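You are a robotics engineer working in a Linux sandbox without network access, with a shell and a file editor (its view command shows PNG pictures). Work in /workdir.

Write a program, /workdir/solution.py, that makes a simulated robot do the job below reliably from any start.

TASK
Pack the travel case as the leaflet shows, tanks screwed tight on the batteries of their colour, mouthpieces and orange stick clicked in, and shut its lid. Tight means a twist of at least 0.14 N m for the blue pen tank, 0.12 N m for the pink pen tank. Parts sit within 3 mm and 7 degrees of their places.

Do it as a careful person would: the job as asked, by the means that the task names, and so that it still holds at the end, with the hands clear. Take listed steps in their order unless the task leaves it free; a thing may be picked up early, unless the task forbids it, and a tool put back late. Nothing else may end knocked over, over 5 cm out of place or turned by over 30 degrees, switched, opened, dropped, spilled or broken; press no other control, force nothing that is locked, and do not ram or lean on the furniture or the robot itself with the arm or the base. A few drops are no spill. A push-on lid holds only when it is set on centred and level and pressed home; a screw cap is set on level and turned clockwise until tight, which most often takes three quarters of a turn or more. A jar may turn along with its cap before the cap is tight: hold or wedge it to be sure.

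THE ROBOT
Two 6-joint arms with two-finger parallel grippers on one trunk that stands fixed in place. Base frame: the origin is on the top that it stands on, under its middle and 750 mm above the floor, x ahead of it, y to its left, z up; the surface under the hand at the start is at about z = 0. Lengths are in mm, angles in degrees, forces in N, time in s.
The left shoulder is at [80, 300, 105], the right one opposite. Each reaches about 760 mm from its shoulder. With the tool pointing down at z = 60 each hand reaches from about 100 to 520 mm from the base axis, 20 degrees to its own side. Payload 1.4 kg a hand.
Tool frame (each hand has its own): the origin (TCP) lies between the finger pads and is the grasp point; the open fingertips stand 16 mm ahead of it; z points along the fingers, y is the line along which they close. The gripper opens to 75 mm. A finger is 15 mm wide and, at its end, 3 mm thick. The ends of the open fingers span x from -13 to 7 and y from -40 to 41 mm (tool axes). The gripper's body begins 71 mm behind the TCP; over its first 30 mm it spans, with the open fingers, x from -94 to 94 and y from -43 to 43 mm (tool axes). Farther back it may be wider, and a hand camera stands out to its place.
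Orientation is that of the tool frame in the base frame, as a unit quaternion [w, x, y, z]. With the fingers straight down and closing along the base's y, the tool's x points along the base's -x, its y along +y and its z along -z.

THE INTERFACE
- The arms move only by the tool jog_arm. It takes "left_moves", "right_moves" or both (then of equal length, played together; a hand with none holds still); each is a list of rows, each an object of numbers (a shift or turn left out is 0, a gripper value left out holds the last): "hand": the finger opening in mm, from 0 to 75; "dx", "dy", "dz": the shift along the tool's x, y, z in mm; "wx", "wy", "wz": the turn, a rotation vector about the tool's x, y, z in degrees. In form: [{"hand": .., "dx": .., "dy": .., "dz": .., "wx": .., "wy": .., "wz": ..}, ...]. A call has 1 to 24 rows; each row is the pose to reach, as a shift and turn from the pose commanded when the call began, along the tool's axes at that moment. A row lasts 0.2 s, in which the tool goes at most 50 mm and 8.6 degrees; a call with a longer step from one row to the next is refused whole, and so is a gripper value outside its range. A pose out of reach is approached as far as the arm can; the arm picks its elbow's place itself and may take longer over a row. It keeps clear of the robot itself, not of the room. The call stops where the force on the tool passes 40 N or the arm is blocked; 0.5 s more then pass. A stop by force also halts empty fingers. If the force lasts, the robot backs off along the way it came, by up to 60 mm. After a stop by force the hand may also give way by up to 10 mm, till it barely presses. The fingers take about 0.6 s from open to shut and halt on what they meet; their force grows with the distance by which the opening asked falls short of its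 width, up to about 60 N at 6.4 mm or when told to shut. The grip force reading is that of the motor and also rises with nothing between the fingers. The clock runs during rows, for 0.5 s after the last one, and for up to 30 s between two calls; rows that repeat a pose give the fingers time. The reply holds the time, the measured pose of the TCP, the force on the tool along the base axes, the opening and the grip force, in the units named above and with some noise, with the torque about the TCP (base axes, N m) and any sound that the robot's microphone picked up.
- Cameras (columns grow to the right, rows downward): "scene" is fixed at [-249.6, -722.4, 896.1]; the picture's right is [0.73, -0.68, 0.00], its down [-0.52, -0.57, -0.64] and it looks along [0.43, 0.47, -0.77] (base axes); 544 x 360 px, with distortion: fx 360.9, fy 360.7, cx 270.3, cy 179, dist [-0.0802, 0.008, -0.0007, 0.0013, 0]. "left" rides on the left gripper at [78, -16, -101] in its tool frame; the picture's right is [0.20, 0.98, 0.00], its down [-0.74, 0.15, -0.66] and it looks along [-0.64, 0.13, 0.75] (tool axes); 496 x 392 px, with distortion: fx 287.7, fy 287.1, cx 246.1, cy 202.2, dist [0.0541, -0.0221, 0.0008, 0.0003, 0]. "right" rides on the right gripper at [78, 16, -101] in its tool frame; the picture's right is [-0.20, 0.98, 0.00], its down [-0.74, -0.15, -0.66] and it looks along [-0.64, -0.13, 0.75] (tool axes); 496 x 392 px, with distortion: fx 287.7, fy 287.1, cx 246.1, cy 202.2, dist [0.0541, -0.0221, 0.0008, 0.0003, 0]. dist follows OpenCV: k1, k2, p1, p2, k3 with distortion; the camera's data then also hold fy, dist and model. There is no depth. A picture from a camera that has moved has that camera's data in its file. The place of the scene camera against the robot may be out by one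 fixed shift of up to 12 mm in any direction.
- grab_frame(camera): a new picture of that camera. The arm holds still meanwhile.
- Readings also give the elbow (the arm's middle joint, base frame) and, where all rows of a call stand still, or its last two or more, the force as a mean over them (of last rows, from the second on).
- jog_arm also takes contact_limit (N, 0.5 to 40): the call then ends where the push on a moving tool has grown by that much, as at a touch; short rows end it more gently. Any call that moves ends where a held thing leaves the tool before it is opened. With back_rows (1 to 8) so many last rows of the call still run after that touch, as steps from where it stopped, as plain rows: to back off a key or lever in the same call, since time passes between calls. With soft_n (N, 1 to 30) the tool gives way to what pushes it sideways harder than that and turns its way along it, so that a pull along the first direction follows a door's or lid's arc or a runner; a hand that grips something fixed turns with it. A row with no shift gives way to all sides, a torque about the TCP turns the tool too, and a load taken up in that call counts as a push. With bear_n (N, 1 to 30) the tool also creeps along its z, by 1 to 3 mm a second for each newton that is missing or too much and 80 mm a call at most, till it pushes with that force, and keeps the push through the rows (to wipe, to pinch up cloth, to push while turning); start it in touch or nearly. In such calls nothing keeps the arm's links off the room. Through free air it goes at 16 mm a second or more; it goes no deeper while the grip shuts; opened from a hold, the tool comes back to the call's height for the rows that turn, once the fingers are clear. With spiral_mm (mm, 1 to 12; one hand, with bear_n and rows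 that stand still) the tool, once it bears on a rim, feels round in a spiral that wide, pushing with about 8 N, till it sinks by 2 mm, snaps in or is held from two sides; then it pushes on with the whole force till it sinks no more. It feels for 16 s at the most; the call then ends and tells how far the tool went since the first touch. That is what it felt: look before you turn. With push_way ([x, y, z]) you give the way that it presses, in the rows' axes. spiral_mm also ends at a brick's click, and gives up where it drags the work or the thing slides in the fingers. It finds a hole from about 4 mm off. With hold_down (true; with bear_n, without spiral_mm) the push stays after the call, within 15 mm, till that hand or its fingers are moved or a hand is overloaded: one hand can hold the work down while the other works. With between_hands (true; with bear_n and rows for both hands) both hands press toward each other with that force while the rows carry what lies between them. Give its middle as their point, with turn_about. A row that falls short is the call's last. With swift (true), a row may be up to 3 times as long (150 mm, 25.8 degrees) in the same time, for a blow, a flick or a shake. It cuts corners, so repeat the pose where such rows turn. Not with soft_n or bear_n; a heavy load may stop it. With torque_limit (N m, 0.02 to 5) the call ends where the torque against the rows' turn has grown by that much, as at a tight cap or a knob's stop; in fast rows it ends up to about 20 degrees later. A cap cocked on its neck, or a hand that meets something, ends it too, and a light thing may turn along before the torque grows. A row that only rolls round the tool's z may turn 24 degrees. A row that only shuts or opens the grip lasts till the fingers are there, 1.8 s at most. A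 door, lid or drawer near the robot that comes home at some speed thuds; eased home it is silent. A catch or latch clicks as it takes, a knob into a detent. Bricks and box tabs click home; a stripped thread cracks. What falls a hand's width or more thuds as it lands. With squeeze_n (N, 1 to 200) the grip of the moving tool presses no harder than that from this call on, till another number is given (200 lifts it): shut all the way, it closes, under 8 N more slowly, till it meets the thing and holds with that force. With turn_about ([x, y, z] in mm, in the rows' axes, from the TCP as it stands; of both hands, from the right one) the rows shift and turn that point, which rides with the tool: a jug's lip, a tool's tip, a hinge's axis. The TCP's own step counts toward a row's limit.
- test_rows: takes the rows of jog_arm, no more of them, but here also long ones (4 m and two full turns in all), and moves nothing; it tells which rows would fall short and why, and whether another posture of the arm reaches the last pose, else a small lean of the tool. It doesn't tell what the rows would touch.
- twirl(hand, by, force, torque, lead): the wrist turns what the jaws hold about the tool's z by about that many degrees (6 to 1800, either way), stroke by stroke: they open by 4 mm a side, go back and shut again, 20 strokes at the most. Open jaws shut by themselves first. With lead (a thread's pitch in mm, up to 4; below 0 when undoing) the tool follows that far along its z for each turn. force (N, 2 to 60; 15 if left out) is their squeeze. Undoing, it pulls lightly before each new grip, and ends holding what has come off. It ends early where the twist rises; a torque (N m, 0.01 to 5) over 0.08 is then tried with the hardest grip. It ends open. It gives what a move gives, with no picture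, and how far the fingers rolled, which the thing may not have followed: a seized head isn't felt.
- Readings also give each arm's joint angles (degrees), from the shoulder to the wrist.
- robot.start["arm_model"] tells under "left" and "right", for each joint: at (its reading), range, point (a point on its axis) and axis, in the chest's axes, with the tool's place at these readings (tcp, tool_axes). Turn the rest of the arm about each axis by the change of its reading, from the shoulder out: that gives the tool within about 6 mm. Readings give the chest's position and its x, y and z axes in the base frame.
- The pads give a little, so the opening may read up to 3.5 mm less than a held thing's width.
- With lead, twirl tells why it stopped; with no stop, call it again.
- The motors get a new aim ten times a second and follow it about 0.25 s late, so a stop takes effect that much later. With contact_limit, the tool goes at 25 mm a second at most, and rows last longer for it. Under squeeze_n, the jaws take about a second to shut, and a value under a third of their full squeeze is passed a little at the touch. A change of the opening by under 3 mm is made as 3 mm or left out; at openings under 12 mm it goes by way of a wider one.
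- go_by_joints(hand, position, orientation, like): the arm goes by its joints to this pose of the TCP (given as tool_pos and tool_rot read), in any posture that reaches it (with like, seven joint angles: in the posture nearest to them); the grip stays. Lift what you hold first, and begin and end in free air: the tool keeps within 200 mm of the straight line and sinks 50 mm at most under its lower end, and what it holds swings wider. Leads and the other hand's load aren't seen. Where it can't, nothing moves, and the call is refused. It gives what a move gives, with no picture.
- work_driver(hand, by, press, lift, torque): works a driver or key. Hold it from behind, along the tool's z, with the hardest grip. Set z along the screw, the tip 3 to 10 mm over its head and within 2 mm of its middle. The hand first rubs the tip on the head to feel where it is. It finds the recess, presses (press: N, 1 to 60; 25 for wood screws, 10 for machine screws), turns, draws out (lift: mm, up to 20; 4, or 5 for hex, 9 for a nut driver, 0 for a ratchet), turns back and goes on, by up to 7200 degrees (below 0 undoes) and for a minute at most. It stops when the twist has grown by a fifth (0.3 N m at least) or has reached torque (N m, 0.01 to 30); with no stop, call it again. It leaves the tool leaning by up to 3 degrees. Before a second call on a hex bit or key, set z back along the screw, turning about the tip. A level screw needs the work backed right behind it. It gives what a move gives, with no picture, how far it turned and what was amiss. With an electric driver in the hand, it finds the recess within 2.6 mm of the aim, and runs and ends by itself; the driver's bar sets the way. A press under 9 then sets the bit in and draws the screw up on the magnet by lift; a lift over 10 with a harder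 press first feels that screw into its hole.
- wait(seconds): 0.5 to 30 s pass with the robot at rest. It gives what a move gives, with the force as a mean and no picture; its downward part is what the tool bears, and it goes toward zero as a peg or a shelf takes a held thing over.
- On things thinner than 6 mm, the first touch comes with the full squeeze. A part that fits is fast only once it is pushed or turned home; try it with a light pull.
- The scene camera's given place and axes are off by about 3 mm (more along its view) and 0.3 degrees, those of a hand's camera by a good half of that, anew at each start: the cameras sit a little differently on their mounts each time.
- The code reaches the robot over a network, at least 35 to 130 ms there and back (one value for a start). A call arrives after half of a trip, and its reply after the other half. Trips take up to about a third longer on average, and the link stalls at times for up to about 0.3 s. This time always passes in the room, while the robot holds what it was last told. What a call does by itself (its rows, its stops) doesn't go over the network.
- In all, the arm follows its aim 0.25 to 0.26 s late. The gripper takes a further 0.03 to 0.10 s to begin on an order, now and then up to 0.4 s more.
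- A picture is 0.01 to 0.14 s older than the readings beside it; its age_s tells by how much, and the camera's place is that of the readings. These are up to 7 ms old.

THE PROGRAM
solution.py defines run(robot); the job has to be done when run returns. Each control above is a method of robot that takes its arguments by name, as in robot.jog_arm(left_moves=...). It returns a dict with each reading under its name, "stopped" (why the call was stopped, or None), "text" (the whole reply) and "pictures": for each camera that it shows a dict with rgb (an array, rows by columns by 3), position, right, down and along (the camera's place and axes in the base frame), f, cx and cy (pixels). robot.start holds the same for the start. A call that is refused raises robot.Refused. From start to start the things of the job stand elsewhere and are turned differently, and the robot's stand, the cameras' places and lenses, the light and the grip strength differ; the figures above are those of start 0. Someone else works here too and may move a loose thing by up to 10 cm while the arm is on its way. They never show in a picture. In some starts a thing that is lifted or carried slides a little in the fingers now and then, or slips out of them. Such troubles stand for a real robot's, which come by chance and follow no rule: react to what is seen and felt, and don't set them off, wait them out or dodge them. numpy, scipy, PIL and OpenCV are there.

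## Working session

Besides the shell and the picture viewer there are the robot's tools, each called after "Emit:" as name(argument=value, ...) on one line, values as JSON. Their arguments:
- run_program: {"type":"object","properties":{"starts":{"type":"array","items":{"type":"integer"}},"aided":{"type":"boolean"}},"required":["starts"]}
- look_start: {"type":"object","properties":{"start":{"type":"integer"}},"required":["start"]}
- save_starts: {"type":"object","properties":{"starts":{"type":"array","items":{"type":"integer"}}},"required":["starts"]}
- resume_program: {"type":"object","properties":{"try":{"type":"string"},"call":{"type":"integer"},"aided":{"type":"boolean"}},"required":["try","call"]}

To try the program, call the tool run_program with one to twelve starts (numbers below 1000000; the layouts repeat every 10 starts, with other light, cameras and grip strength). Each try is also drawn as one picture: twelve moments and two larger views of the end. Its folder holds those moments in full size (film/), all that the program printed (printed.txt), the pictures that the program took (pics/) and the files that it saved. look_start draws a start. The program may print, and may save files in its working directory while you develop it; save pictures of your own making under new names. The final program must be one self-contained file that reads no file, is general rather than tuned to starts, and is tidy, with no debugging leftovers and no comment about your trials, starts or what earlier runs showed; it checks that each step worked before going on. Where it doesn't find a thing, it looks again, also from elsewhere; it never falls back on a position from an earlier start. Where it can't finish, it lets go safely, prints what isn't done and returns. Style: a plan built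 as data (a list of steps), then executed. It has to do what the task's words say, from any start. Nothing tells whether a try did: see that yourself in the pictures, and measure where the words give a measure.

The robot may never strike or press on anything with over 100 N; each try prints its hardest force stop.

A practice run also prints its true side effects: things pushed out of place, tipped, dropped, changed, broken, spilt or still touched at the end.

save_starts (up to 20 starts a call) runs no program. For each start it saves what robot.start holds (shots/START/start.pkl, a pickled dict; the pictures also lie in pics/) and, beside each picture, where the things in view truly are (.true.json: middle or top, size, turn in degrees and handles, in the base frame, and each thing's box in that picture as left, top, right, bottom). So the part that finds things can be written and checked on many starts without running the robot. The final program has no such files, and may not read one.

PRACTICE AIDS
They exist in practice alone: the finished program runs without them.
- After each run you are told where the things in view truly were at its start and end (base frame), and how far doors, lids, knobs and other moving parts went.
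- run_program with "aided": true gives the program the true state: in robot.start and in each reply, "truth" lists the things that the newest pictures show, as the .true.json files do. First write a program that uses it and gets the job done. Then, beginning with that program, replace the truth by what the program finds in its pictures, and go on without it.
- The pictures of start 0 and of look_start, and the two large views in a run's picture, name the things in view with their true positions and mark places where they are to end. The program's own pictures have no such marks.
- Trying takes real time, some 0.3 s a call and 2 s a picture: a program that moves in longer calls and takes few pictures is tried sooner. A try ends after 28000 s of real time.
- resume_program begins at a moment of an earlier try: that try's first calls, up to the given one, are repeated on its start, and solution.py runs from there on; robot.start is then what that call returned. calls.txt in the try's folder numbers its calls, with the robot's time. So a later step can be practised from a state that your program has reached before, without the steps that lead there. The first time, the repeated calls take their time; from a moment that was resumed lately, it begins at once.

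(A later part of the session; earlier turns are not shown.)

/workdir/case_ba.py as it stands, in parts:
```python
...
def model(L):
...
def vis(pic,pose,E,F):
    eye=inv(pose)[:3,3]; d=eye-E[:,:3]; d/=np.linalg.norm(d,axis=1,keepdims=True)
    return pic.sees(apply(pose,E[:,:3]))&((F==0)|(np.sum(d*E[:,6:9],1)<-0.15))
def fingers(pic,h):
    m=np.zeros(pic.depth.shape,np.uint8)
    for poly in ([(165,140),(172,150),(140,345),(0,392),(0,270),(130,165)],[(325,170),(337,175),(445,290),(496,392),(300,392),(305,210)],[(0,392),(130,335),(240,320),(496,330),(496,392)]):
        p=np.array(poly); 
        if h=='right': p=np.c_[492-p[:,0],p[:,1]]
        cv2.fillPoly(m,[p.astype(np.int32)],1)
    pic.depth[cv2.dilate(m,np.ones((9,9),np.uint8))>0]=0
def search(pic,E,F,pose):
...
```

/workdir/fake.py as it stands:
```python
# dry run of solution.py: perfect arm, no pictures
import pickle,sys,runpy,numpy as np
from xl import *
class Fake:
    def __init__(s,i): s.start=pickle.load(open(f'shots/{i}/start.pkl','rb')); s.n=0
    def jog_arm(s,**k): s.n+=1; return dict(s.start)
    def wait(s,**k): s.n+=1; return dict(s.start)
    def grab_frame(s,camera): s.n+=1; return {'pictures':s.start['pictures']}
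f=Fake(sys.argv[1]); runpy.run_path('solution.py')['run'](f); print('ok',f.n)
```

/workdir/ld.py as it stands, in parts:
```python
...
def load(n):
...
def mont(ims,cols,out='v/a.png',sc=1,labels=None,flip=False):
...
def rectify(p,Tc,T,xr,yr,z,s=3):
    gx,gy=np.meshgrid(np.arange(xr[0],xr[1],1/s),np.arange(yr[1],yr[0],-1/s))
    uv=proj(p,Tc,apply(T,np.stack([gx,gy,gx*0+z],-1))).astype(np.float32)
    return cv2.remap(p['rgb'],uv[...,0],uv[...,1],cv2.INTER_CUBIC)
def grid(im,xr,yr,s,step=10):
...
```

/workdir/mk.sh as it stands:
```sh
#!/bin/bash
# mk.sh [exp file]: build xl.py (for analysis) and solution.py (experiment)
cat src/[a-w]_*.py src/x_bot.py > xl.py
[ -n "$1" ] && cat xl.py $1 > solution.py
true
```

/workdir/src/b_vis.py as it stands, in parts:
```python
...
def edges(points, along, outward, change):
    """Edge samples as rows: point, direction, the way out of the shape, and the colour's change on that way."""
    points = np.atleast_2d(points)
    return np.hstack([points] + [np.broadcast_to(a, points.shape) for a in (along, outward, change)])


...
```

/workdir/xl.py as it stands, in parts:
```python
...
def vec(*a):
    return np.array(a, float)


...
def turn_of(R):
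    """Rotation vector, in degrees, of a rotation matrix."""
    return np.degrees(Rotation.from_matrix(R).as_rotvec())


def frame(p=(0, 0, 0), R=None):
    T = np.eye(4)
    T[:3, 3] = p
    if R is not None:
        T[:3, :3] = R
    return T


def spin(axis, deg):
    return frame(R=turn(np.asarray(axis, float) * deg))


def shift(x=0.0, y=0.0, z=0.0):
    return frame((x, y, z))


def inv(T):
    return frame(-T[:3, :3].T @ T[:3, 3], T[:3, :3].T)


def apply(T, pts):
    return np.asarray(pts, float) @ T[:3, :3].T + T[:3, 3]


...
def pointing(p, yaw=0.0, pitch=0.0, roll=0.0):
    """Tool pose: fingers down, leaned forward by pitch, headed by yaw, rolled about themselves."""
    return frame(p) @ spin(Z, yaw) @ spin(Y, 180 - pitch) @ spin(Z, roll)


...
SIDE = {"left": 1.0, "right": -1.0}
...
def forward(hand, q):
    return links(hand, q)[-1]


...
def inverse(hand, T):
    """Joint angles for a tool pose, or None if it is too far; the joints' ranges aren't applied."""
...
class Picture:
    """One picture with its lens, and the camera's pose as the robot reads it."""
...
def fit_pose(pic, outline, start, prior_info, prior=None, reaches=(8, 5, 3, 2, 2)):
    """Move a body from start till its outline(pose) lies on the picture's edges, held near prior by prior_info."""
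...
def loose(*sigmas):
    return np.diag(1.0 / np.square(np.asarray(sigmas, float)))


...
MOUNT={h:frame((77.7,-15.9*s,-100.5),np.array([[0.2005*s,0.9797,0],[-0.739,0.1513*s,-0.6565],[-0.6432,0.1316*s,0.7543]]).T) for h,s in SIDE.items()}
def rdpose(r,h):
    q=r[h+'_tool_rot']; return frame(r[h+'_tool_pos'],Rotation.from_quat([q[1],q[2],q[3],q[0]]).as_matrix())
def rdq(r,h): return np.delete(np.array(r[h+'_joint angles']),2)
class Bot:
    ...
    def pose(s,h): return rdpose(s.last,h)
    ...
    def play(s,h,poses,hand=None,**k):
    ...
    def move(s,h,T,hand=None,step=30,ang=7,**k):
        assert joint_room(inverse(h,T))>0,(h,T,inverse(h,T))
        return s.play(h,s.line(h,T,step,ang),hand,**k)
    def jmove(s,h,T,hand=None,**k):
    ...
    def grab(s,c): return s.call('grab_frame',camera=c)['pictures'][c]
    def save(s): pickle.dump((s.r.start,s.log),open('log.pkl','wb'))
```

```bash
cd /workdir; cat > ctl2.py <<'E'
from case_ba import *
st,log,P=load(7); h='right'
L,V=pickle.load(open('case_l.pkl','rb')); L.update(ky0=7,pa0=9,pb0=2.5,pc0=8.25); E,F=model(L)
T0=shift(216,-208)@spin(Z,-93)
for e in log[4:9]: print(e[0],rdq(e[2],h)-inverse(h,e[3][h]),e[2]['right_tool_pos'],e[2]['right_force'],e[2]['right_wrist_torque'])
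T=None
for p in P:
    pic=Picture(p); fingers(pic,h)
    T=search(pic,E,F,inv(pic.pose)@T0) if T is None else inv(pic.pose)@W0
    f=fit_pose(pic,lambda T:E[vis(pic,T,E,F)],T,loose(30,30,30,6,6,6),reaches=(6,4,3,2,2))
    Tr=pic.pose@inv(MOUNT[h])
    if p is P[0]: W0=pic.pose@f.pose; continue
    Tt=W0@inv(f.pose)@inv(MOUNT[h]); mode,q=log[p['i']-1][4]
    print(mode,'read-aim',(inverse(h,Tr)-q),(Tr-forward(h,q))[:3,3].round(1),'true-read',(Tt-Tr)[:3,3].round(1),turn_of(Tt[:3,:3]@Tr[:3,:3].T))
for j in range(6):
    R=[e for e in log if len(e)>4 and e[4][0]==10+j]
    print(j+1,' '.join('%.1f'%(rdq(e[2],h)[j]-rdq(R[0][2],h)[j]) for e in R),'| lag',' '.join('%.1f'%(e[4][1][j]-rdq(e[2],h)[j]) for e in R[::2]))
E
python3 ctl2.py
```

```text
jog_arm [-0.32  0.01 -0.14  0.03  0.2   0.18] [226.1, -190.7, 90.4] [1.4, -1.1, 2.0] [-0.11, 0.06, -0.03]
wait [-0.32  0.01 -0.14  0.03  0.2   0.28] [226.0, -190.8, 90.5] [0.4, 0.6, 0.8] [-0.06, 0.04, -0.02]
wait [-0.32  0.01 -0.14  0.03  0.2   0.28] [226.0, -190.8, 90.4] [0.5, 0.0, 0.5] [-0.02, 0.01, -0.04]
wait [-0.32  0.01 -0.14  0.03  0.2   0.18] [226.0, -190.8, 90.4] [0.0, 0.8, 1.0] [-0.05, -0.03, -0.02]
wait [-0.32  0.01 -0.14  0.03  0.2   0.18] [225.9, -190.8, 90.4] [-0.3, -0.5, -0.1] [-0.01, -0.01, -0.04]
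0 read-aim [ 0.12  0.35 -0.14  0.12 -0.34 -0.06] [-0.7  1.2 -0.5] true-read [-0.7  0.6  0.4] [0.1  0.08 0.25]
0 read-aim [ 0.12  0.3   0.26 -0.42 -0.16  0.43] [-0.1  1.3 -2.1] true-read [-0.1  1.1  0.4] [0.07 0.03 0.21]
0 read-aim [-0.17  0.08 -0.35 -0.17 -0.43  0.05] [1.7 1.8 0.8] true-read [-0.2  0.9  0. ] [ 0.19 -0.    0.08]
0 read-aim [ 0.16  0.2   0.08  0.03 -0.11  0.13] [-1.   0.5 -0.9] true-read [-0.1  0.5  0.6] [0.09 0.06 0.05]
0 read-aim [ 0.19 -0.44 -0.28 -0.24  0.38  0.52] [2.1 1.3 2. ] true-read [-0.3  0.8 -0.3] [ 0.09 -0.13  0.24]
1 read-aim [ 0.07  0.07 -0.33  0.14 -0.13  0.23] [0.5 1.2 1. ] true-read [ 0.2  0.5 -0.2] [ 0.13 -0.1   0.12]
1 read-aim [-0.04  0.08 -0.41  0.25  0.1   0.15] [1.  0.3 1.4] true-read [-0.2  0.6 -0.1] [ 0.14 -0.06  0.13]
1 read-aim [ 0.11  0.19 -0.33  0.24 -0.03 -0.01] [0.2 0.7 0.8] true-read [-0.7  1.  -0. ] [0.14 0.02 0.19]
1 read-aim [ 0.16  0.15 -0.28  0.27 -0.19  0.21] [-0.5  1.2  0.7] true-read [-0.1  0.1  0.5] [0.13 0.05 0.04]
1 read-aim [-0.04  0.06 -0.14  0.12 -0.17  0.18] [-0.1  0.5  0.4] true-read [-0.   1.1 -0.4] [ 0.16 -0.17  0.17]
2 read-aim [ 0.21  0.06 -0.15  0.16 -0.03  0.18] [-0.5  0.8  0.5] true-read [-0.3  0.3  0.5] [0.04 0.07 0.13]
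2 read-aim [ 0.06  0.02 -0.17  0.04 -0.17  0.17] [0.1 1.  0.6] true-read [0.  0.1 0.2] [ 0.09 -0.    0.12]
2 read-aim [-0.15 -0.07 -0.06  0.09 -0.18  0.03] [-0.1 -0.   0.5] true-read [-0.4  1.2  0.2] [ 0.13 -0.03  0.26]
2 read-aim [-0.05  0.1  -0.29  0.21 -0.03  0.06] [0.4 0.2 0.9] true-read [-0.4  1.3  0.2] [0.21 0.07 0.1 ]
2 read-aim [-0.02  0.04 -0.18  0.02 -0.23 -0.17] [0.4 0.8 0.6] true-read [0.2 0.5 0.3] [-0.01  0.01  0.13]
3 read-aim [ 0.04 -0.03 -0.01 -0.01 -0.05 -0.1 ] [-0.1  0.2  0.1] true-read [-0.8  1.   0.5] [0.18 0.14 0.  ]
3 read-aim [-0.05 -0.42  0.26 -0.18 -0.1   0.19] [-0.5 -0.   0.3] true-read [-0.3  1.1  0.7] [-0.    0.05  0.13]
3 read-aim [ 0.06 -0.01 -0.03 -0.05 -0.2   0.11] [-0.2  0.9  0.1] true-read [-0.3  1.   0.2] [ 0.07 -0.06  0.31]
3 read-aim [-0.17 -0.04 -0.12  0.03 -0.08 -0.07] [ 0.6 -0.1  0.6] true-read [-0.4  1.4 -0.2] [-0.01 -0.07  0.24]
3 read-aim [ 0.12  0.14 -0.04 -0.11  0.04  0.11] [ 0.3  0.7 -0.4] true-read [-0.8  0.7  0.1] [0.17 0.05 0.09]
1 0.0 0.0 0.2 0.4 0.6 0.6 0.6 1.0 1.0 0.9 0.9 0.8 0.7 0.5 0.5 0.3 0.3 0.1 0.1 -0.1 | lag 0.1 0.2 0.0 0.3 -0.1 -0.3 -0.3 -0.4 -0.4 -0.4
2 0.0 0.0 0.0 0.3 0.3 0.3 0.3 0.3 0.3 0.3 0.3 0.3 0.3 0.0 0.0 0.0 0.0 -0.3 -0.3 -0.5 | lag -0.2 0.0 -0.0 0.2 0.2 -0.0 -0.3 -0.2 -0.4 -0.4
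3 0.0 0.1 0.2 0.2 0.3 0.3 0.5 0.6 0.6 0.6 0.6 0.6 0.5 0.4 0.4 0.1 0.0 0.1 -0.2 -0.2 | lag 0.3 0.3 0.4 0.5 0.4 0.1 0.0 -0.1 0.0 -0.0
4 0.0 0.2 0.6 1.0 1.1 1.5 1.9 1.9 1.9 1.9 1.7 1.6 1.1 0.9 0.9 0.3 0.0 0.0 -0.6 -0.9 | lag 0.2 0.2 0.3 0.1 0.1 -0.3 -0.3 -0.7 -0.4 -0.4
5 0.0 0.2 0.2 0.5 1.2 1.1 1.8 1.8 1.8 1.7 1.3 1.3 1.0 0.6 0.3 0.3 0.0 -0.3 -0.6 -0.9 | lag 0.1 0.5 0.1 0.1 0.1 -0.0 -0.3 -0.2 -0.5 -0.5
6 0.0 0.1 0.6 0.9 1.3 1.3 1.6 1.9 1.9 1.9 1.6 1.6 1.4 0.8 0.6 0.5 -0.2 -0.4 -0.7 -1.2 | lag 0.1 0.1 0.0 0.3 0.0 -0.3 -0.7 -0.5 -0.3 -0.4
```

```bash
cd /workdir
cat > exp/e3.py <<'E'
def run(robot):
    b=Bot(robot)
    try:
        b.jmove('right',pointing((420,-420,170),-15,15)); b.jmove('right',pointing((400,-500,120),-30,0))
        b.jmove('left',pointing((290,160,150),-30,10));  b.jmove('left',pointing((340,0,75),-100,0))
        for h in SIDE:
            for w in (75,60,45,30,20,10,0):
                b.play(h,[b.cmd[h]]*3,hand=w); b.grab(h)
            b.play(h,[b.cmd[h]]*3,hand=75)
        h='left'; off=vec(-9,-8,7)
        b.jmove(h,pointing((330,20,150),-90,0))
        for p,yw,pt in (((215,110,100),-60,0),((215,60,100),-10,10),((168,60,85),-30,10),((120,60,55),-90,0),((120,105,55),-80,20),((205,-15,75),-20,10),((205,-25,75),-100,0),((130,-15,70),-100,0),((130,-15,70),-40,0)):
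            T=pointing(vec(*p)+off,yw,pt-4); b.jmove(h,shift(z=140-T[2,3])@T); b.move(h,T); b.grab(h); b.move(h,shift(z=140-T[2,3])@T)
        b.jmove(h,pointing((250,200,150),-45,0))
        h='right'
        for p,yw,pt in (((219,-484,70),-30,0),((204,-527,65),-50,20),((173,-468,50),-60,0),((158,-511,45),-80,20),((119,-474,50),-109,0),((119,-474,50),-19,0)):
            T=pointing(p,yw,pt); b.jmove(h,shift(z=110-T[2,3])@T); b.move(h,T); b.grab(h); b.move(h,shift(z=110-T[2,3])@T)
    finally: b.save()
E
./mk.sh exp/e3.py; python3 fake.py 1; rm -f log.pkl
```

```text
Traceback (most recent call last):
  File "/workdir/fake.py", line 9, in <module>
    f=Fake(sys.argv[1]); runpy.run_path('solution.py')['run'](f); print('ok',f.n)
                         ~~~~~~~~~~~~~~~~~~~~~~~~~~~~~~~~~~~~^^^
  File "solution.py", line 347, in run
    b.jmove('right',pointing((420,-420,170),-15,15)); b.jmove('right',pointing((400,-500,120),-30,0))
                                                      ~~~~~~~^^^^^^^^^^^^^^^^^^^^^^^^^^^^^^^^^^^^^^^^
  File "solution.py", line 334, in jmove
    q0=inverse(h,s.cmd[h]); q1=inverse(h,T); assert joint_room(q1)>0,(h,T,q1)
                                                    ^^^^^^^^^^^^^^^^
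AssertionError: ('right', array([[-8.66025404e-01,  5.00000000e-01,  1.06057524e-16,
         4.00000000e+02],
       [ 5.00000000e-01,  8.66025404e-01, -6.12323400e-17,
        -5.00000000e+02],
       [-1.22464680e-16,  0.00000000e+00, -1.00000000e+00,
         1.20000000e+02],
       [ 0.00000000e+00,  0.00000000e+00,  0.00000000e+00,
         1.00000000e+00]]), array([-30.41882746,  40.73642926,  50.43888171,  88.82468903,
        90.        ,  -0.41882746]))
```

Emit:
run_program(starts=[1], aided=true)

```text
start 1: the program crashed; ended at 1 s after 1 calls; force stops 0; side effects: none; picture: runs/008_start1/film.png
truly, at the start (base frame, mm): travel case middle [216.0, -208.0, 11.0], turned -93.0 degrees; blue pen battery middle [215.0, 110.0, 41.0], turned -90.0 degrees; pink pen battery middle [215.0, 60.0, 41.0], turned -90.0 degrees; white wall plug middle [205.0, -15.0, 27.0], turned -180.0 degrees; short car plug middle [119.0, -474.0, 21.0], turned 161.0 degrees; tobacco refill middle [204.0, -527.0, 27.0], turned -109.0 degrees; brass pen coil middle [173.0, -468.0, 18.0], turned -109.0 degrees; vanilla refill middle [219.0, -484.0, 27.0], turned -109.0 degrees; brass pen coil middle [158.0, -511.0, 18.0], turned -109.0 degrees; cherry refill middle [189.0, -571.0, 27.0], turned -109.0 degrees; brass pen coil middle [143.0, -555.0, 18.0], turned -109.0 degrees; blue pen tank middle [168.0, 60.0, 31.0], turned -90.0 degrees; black mouthpiece middle [120.0, 110.0, 24.0], turned -90.0 degrees; pink pen tank middle [168.0, 110.0, 31.0], turned -90.0 degrees; black mouthpiece middle [120.0, 60.0, 24.0], turned -90.0 degrees; orange charging stick middle [130.0, -15.0, 29.0], turned 180.0 degrees
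truly, at the end (base frame, mm): travel case middle [216.0, -208.0, 11.0], turned -93.0 degrees; blue pen battery middle [215.0, 110.0, 41.0], turned -90.0 degrees; pink pen battery middle [215.0, 60.0, 41.0], turned -90.0 degrees; white wall plug middle [205.0, -15.0, 27.0], turned -180.0 degrees; short car plug middle [119.0, -474.0, 21.0], turned 161.0 degrees; tobacco refill middle [204.0, -527.0, 27.0], turned -109.0 degrees; brass pen coil middle [173.0, -468.0, 18.0], turned -109.0 degrees; brass pen coil middle [158.0, -511.0, 18.0], turned -109.0 degrees; cherry refill middle [189.0, -571.0, 27.0], turned -109.0 degrees; brass pen coil middle [143.0, -555.0, 18.0], turned -109.0 degrees; blue pen tank middle [168.0, 60.0, 31.0], turned -90.0 degrees; black mouthpiece middle [120.0, 110.0, 24.0], turned -90.0 degrees; pink pen tank middle [168.0, 110.0, 31.0], turned -90.0 degrees; black mouthpiece middle [120.0, 60.0, 24.0], turned -90.0 degrees; orange charging stick middle [130.0, -15.0, 29.0], turned 180.0 degrees; blue staff t-shirt middle [234.0, 350.0, 41.0], its own corners (two of the hem, then the upper outer ends) [[232.0, 481.0, 4.0], [257.0, 331.0, 2.0], [127.0, 446.0, 1.0], [298.0, 434.0, 1.0]], the middle of its top edge [208.0, 220.0, 7.0], 13% lying open
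Traceback (most recent call last):
  File "solution.py", line 347, in run
    b.jmove('right',pointing((420,-420,170),-15,15)); b.jmove('right',pointing((400,-500,120),-30,0))
                                                      ~~~~~~~^^^^^^^^^^^^^^^^^^^^^^^^^^^^^^^^^^^^^^^^
  File "solution.py", line 334, in jmove
    q0=inverse(h,s.cmd[h]); q1=inverse(h,T); assert joint_room(q1)>0,(h,T,q1)
                                                    ^^^^^^^^^^^^^^^^
AssertionError: ('right', array([[-8.66025404e-01,  5.00000000e-01,  1.06057524e-16,
         4.00000000e+02],
       [ 5.00000000e-01,  8.66025404e-01, -6.12323400e-17,
        -5.00000000e+02],
       [-1.22464680e-16,  0.00000000e+00, -1.00000000e+00,
         1.20000000e+02],
       [ 0.00000000e+00,  0.00000000e+00,  0.00000000e+00,
         1.00000000e+00]]), array([-30.41882746,  40.73642926,  50.43888171,  88.82468903,
        90.        ,  -0.41882746]))
```

```bash
cd /workdir; python3 - <<'E'
from ld import *
st,log,P=load(8); print(len(P),[p['rd'][p['hand']+'_gripper_width'] for p in P[:14]])
mont([p['rgb'][10:270,130:360] for p in P[14:]],5,labels=range(14,40),sc=1.5,flip=True)
mont([P[i]['rgb'] for i in (0,4,6,7,11,13)],3,labels=(0,4,6,7,11,13),out='v/b.png')
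E
```

```text
0 []Traceback (most recent call last):
  File "<stdin>", line 3, in <module>
  File "/workdir/ld.py", line 23, in mont
    H=max(i.shape[0] for i in o);W=max(i.shape[1] for i in o)
ValueError: max() iterable argument is empty
```

View /workdir/v/a.png

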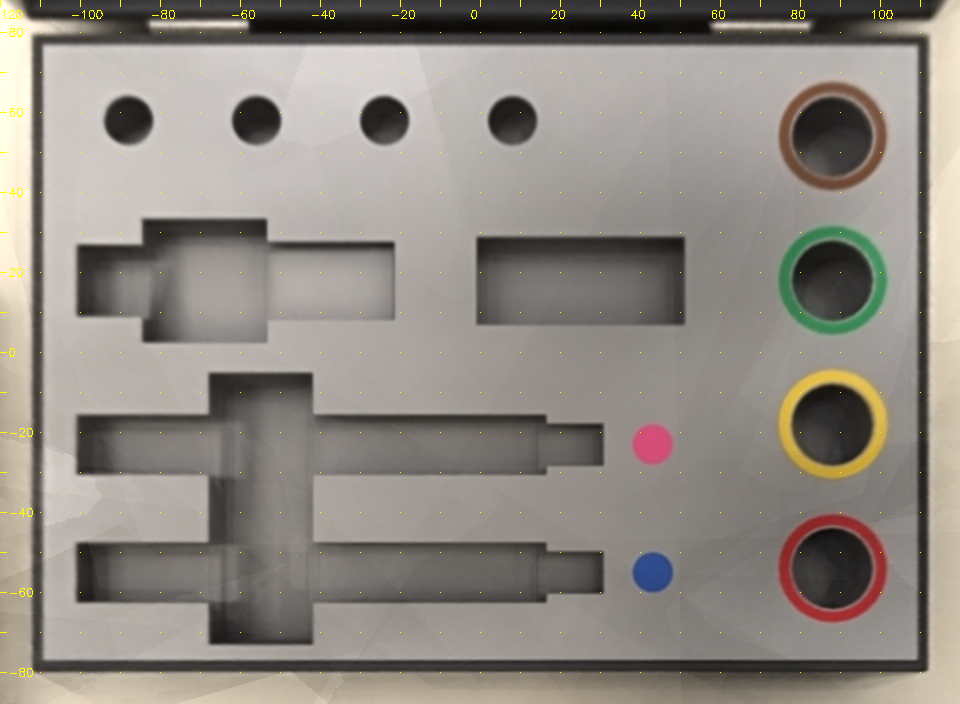

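View /workdir/v/b.png

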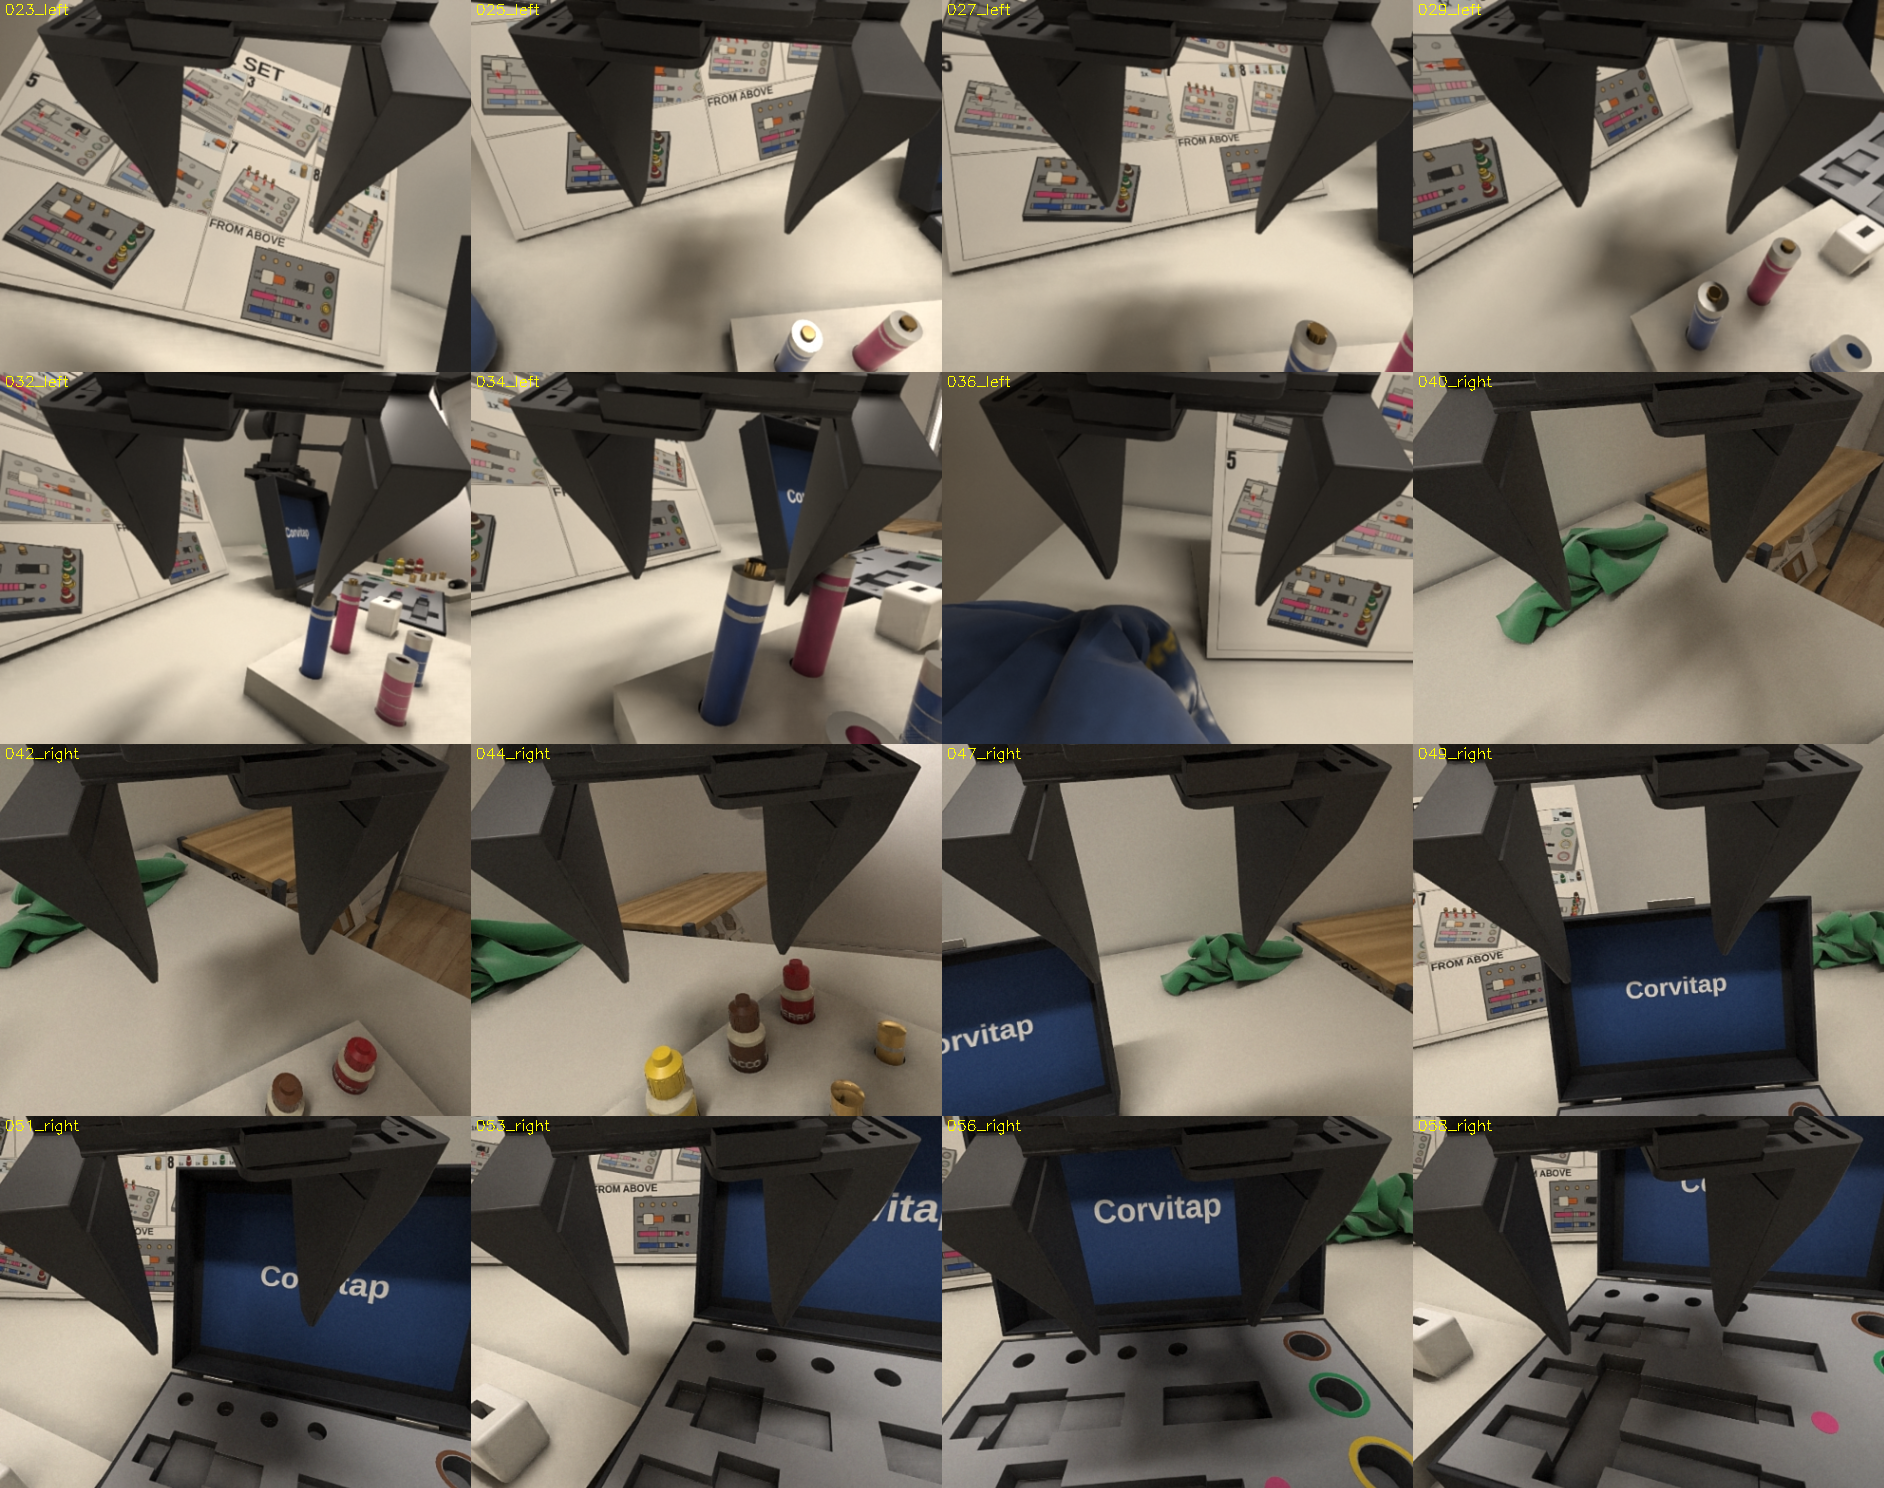

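```bash
cd /workdir; sed -i 's/pointing((400,-500,120),-30,0)/pointing((370,-480,100),-30,0)/; s/z=140-T/z=125-T/g' exp/e3.py; ./mk.sh exp/e3.py; python3 fake.py 1 2>&1 | tail -5; rm -f log.pkl v/*.png
```

```text
       [-1.22464680e-16,  0.00000000e+00, -1.00000000e+00,
         1.50000000e+02],
       [ 0.00000000e+00,  0.00000000e+00,  0.00000000e+00,
         1.00000000e+00]]), array([ 50.19442891,  37.63803312,  48.6007236 ,  93.76124328,
        90.        , -39.80557109]))
```

```bash
cd /workdir; sed -i 's/pointing((330,20,150),-90,0)/pointing((300,40,150),-90,12)/' exp/e3.py; ./mk.sh exp/e3.py; python3 fake.py 1 2>&1 | tail -5; rm -f log.pkl
```

```text
ok 96
```

Emit:
run_program(starts=[1], aided=true)

```text
start 1: the program ran to its end; ended at 92 s after 96 calls; force stops 0; side effects: none; picture: runs/009_start1/film.png
truly, at the start (base frame, mm): travel case middle [216.0, -208.0, 11.0], turned -93.0 degrees; blue pen battery middle [215.0, 110.0, 41.0], turned -90.0 degrees; pink pen battery middle [215.0, 60.0, 41.0], turned -90.0 degrees; white wall plug middle [205.0, -15.0, 27.0], turned -180.0 degrees; short car plug middle [119.0, -474.0, 21.0], turned 161.0 degrees; tobacco refill middle [204.0, -527.0, 27.0], turned -109.0 degrees; brass pen coil middle [173.0, -468.0, 18.0], turned -109.0 degrees; vanilla refill middle [219.0, -484.0, 27.0], turned -109.0 degrees; brass pen coil middle [158.0, -511.0, 18.0], turned -109.0 degrees; cherry refill middle [189.0, -571.0, 27.0], turned -109.0 degrees; brass pen coil middle [143.0, -555.0, 18.0], turned -109.0 degrees; blue pen tank middle [168.0, 60.0, 31.0], turned -90.0 degrees; black mouthpiece middle [120.0, 110.0, 24.0], turned -90.0 degrees; pink pen tank middle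 [168.0, 110.0, 31.0], turned -90.0 degrees; black mouthpiece middle [120.0, 60.0, 24.0], turned -90.0 degrees; orange charging stick middle [130.0, -15.0, 29.0], turned 180.0 degrees
truly, at the end (base frame, mm): travel case middle [216.0, -208.0, 11.0], turned -93.0 degrees; blue pen battery middle [215.0, 110.0, 41.0], turned -90.0 degrees; pink pen battery middle [215.0, 60.0, 41.0], turned -90.0 degrees; white wall plug middle [205.0, -15.0, 27.0], turned 180.0 degrees; short car plug middle [119.0, -474.0, 21.0], turned 161.0 degrees; tobacco refill middle [204.0, -527.0, 27.0], turned -109.0 degrees; brass pen coil middle [187.0, -424.0, 18.0], turned -109.0 degrees; brass pen coil middle [173.0, -468.0, 18.0], turned -109.0 degrees; vanilla refill middle [219.0, -484.0, 27.0], turned -109.0 degrees; brass pen coil middle [158.0, -511.0, 18.0], turned -109.0 degrees; cherry refill middle [189.0, -571.0, 27.0], turned -109.0 degrees; brass pen coil middle [143.0, -555.0, 18.0], turned -109.0 degrees; blue pen tank middle [168.0, 60.0, 31.0], turned -90.0 degrees; black mouthpiece middle [120.0, 110.0, 24.0], turned -90.0 degrees; pink pen tank middle [168.0, 110.0, 31.0], turned -90.0 degrees; black mouthpiece middle [120.0, 60.0, 24.0], turned -90.0 degrees
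```

```bash
cd /workdir; python3 - <<'E'
from ld import *
st,log,P=load(9); print(len(P),[p['rd'][p['hand']+'_gripper_width'] for p in P[:14]])
mont([p['rgb'][10:270,130:360] for p in P[14:]],5,labels=range(14,40),sc=1.4,flip=True)
mont([P[i]['rgb'] for i in (0,4,6,7,11,13)],3,labels=(0,4,6,7,11,13),out='v/b.png')
E
```

```text
29 [75.0, 60.1, 44.9, 30.0, 20.0, 9.9, 0.0, 75.0, 60.1, 44.9, 30.0, 20.0, 9.9, 0.0]
```

View /workdir/v/a.png

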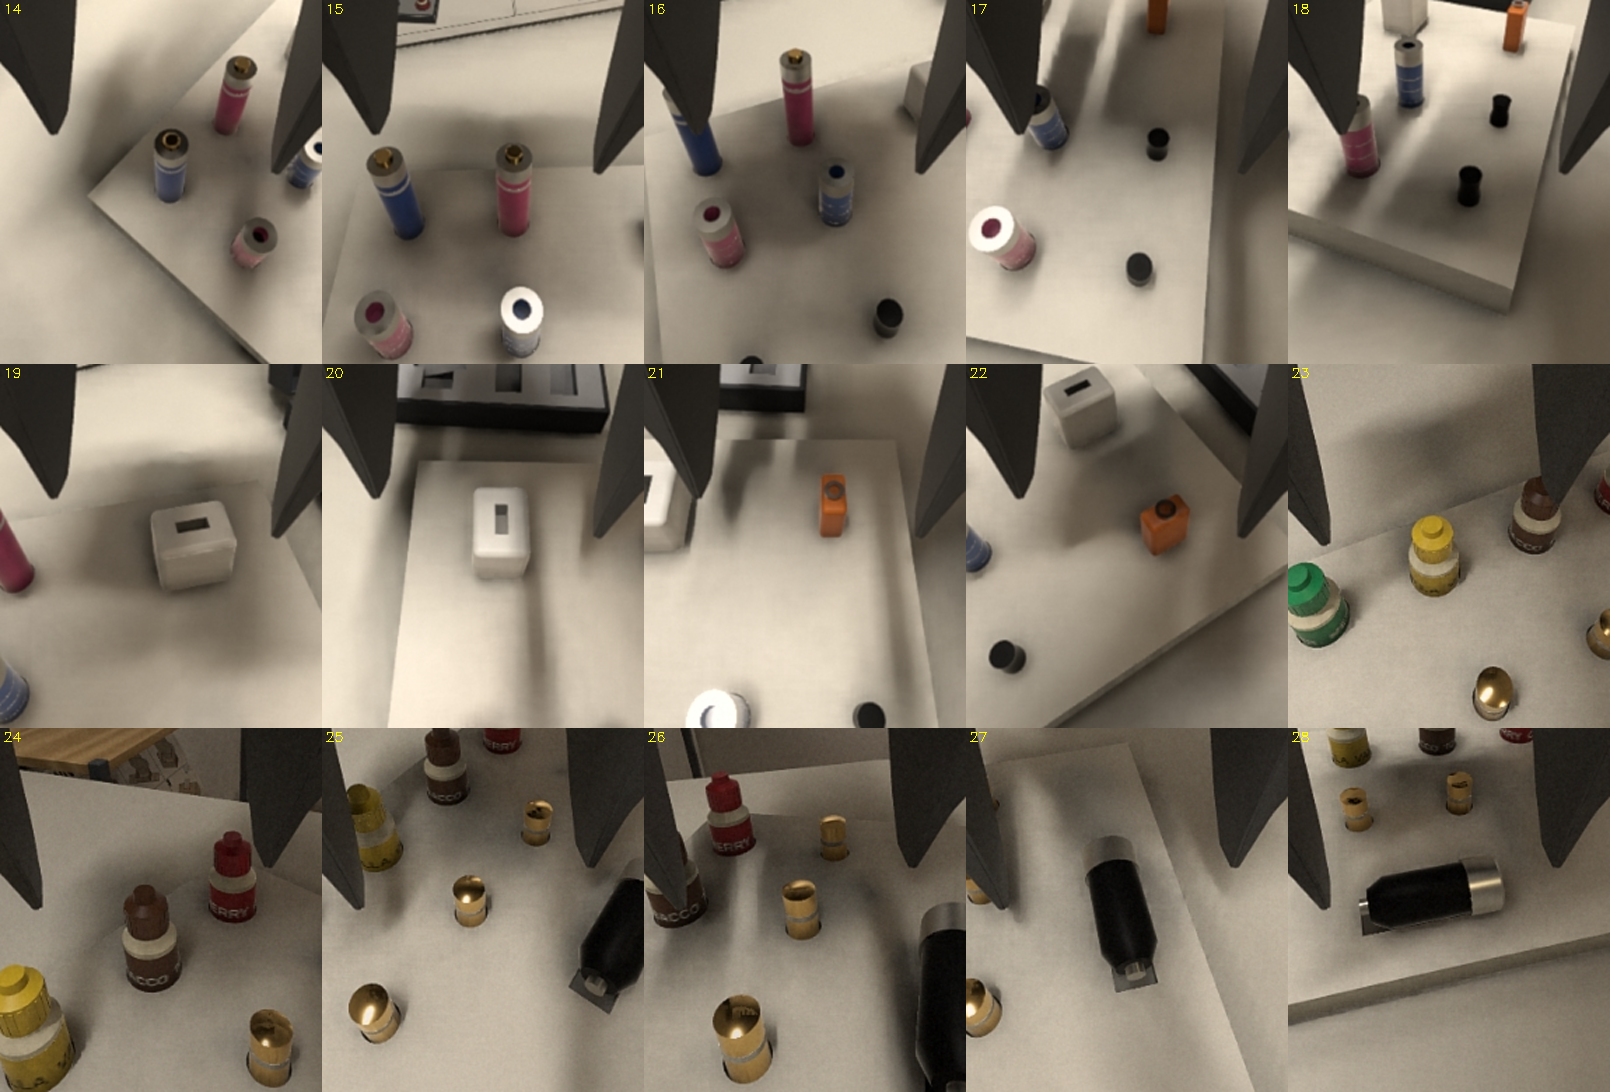

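View /workdir/v/b.png

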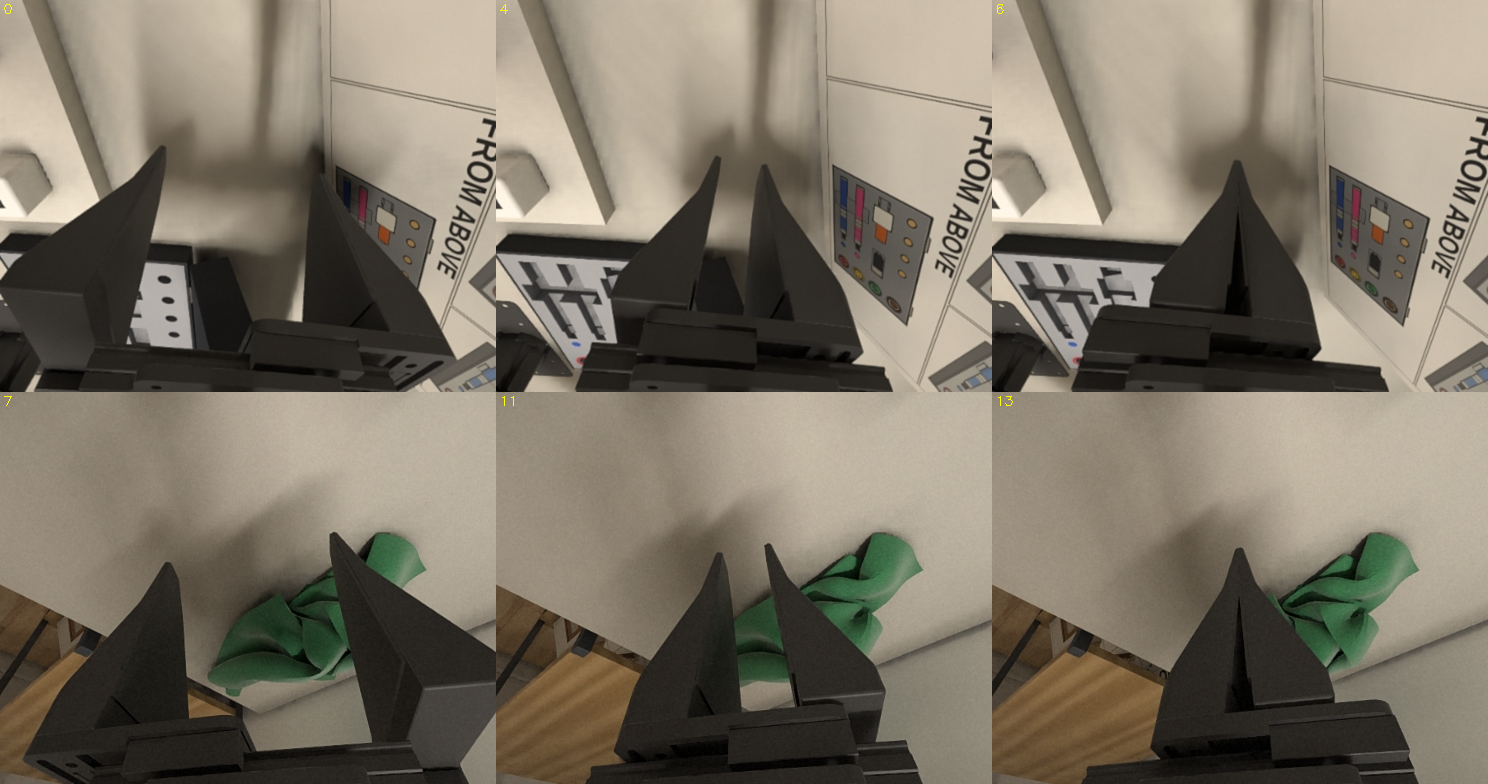

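```bash
cd /workdir; python3 - <<'E'
from ld import *
st,log,P=load(6)
ims=[]
for i,ax in ((68,'x'),(70,'y'),(71,'y')):
    T=rdpose(P[i]['rd'],'left'); T=shift(10,12,-5)@T@spin(Y,-3)
    R=np.array([[1,0,0],[0,0,1],[0,-1,0.]]) if ax=='x' else np.array([[0,0,-1],[1,0,0],[0,-1,0.]])
    xr,yr=(-150,110),(-40,270)
    im=rectify(P[i],P[i]['T'],T@frame(R=R),xr,yr,0 if ax=='x' else 30,2.2)
    ims.append(grid((255*(im/255.)**.55).astype(np.uint8),xr,yr,2.2))
    print(apply(inv(T),P[i]['T'][:3,3]))
mont(ims,3)
st,log,P=load(9)
o=[]
for i in (0,5):
    im=cv2.resize((255*(P[i]['rgb'][130:392]/255.)**.5).astype(np.uint8),None,fx=2,fy=2,interpolation=cv2.INTER_CUBIC)
    o.append(grid(im,(0,496),(-392,-130),2,20))
mont(o,2,out='v/b.png')
E
```

```text
[-150.07 -324.27  -80.98]
[ 312.39 -181.33 -105.41]
[-348.08 -130.89  -69.24]
```

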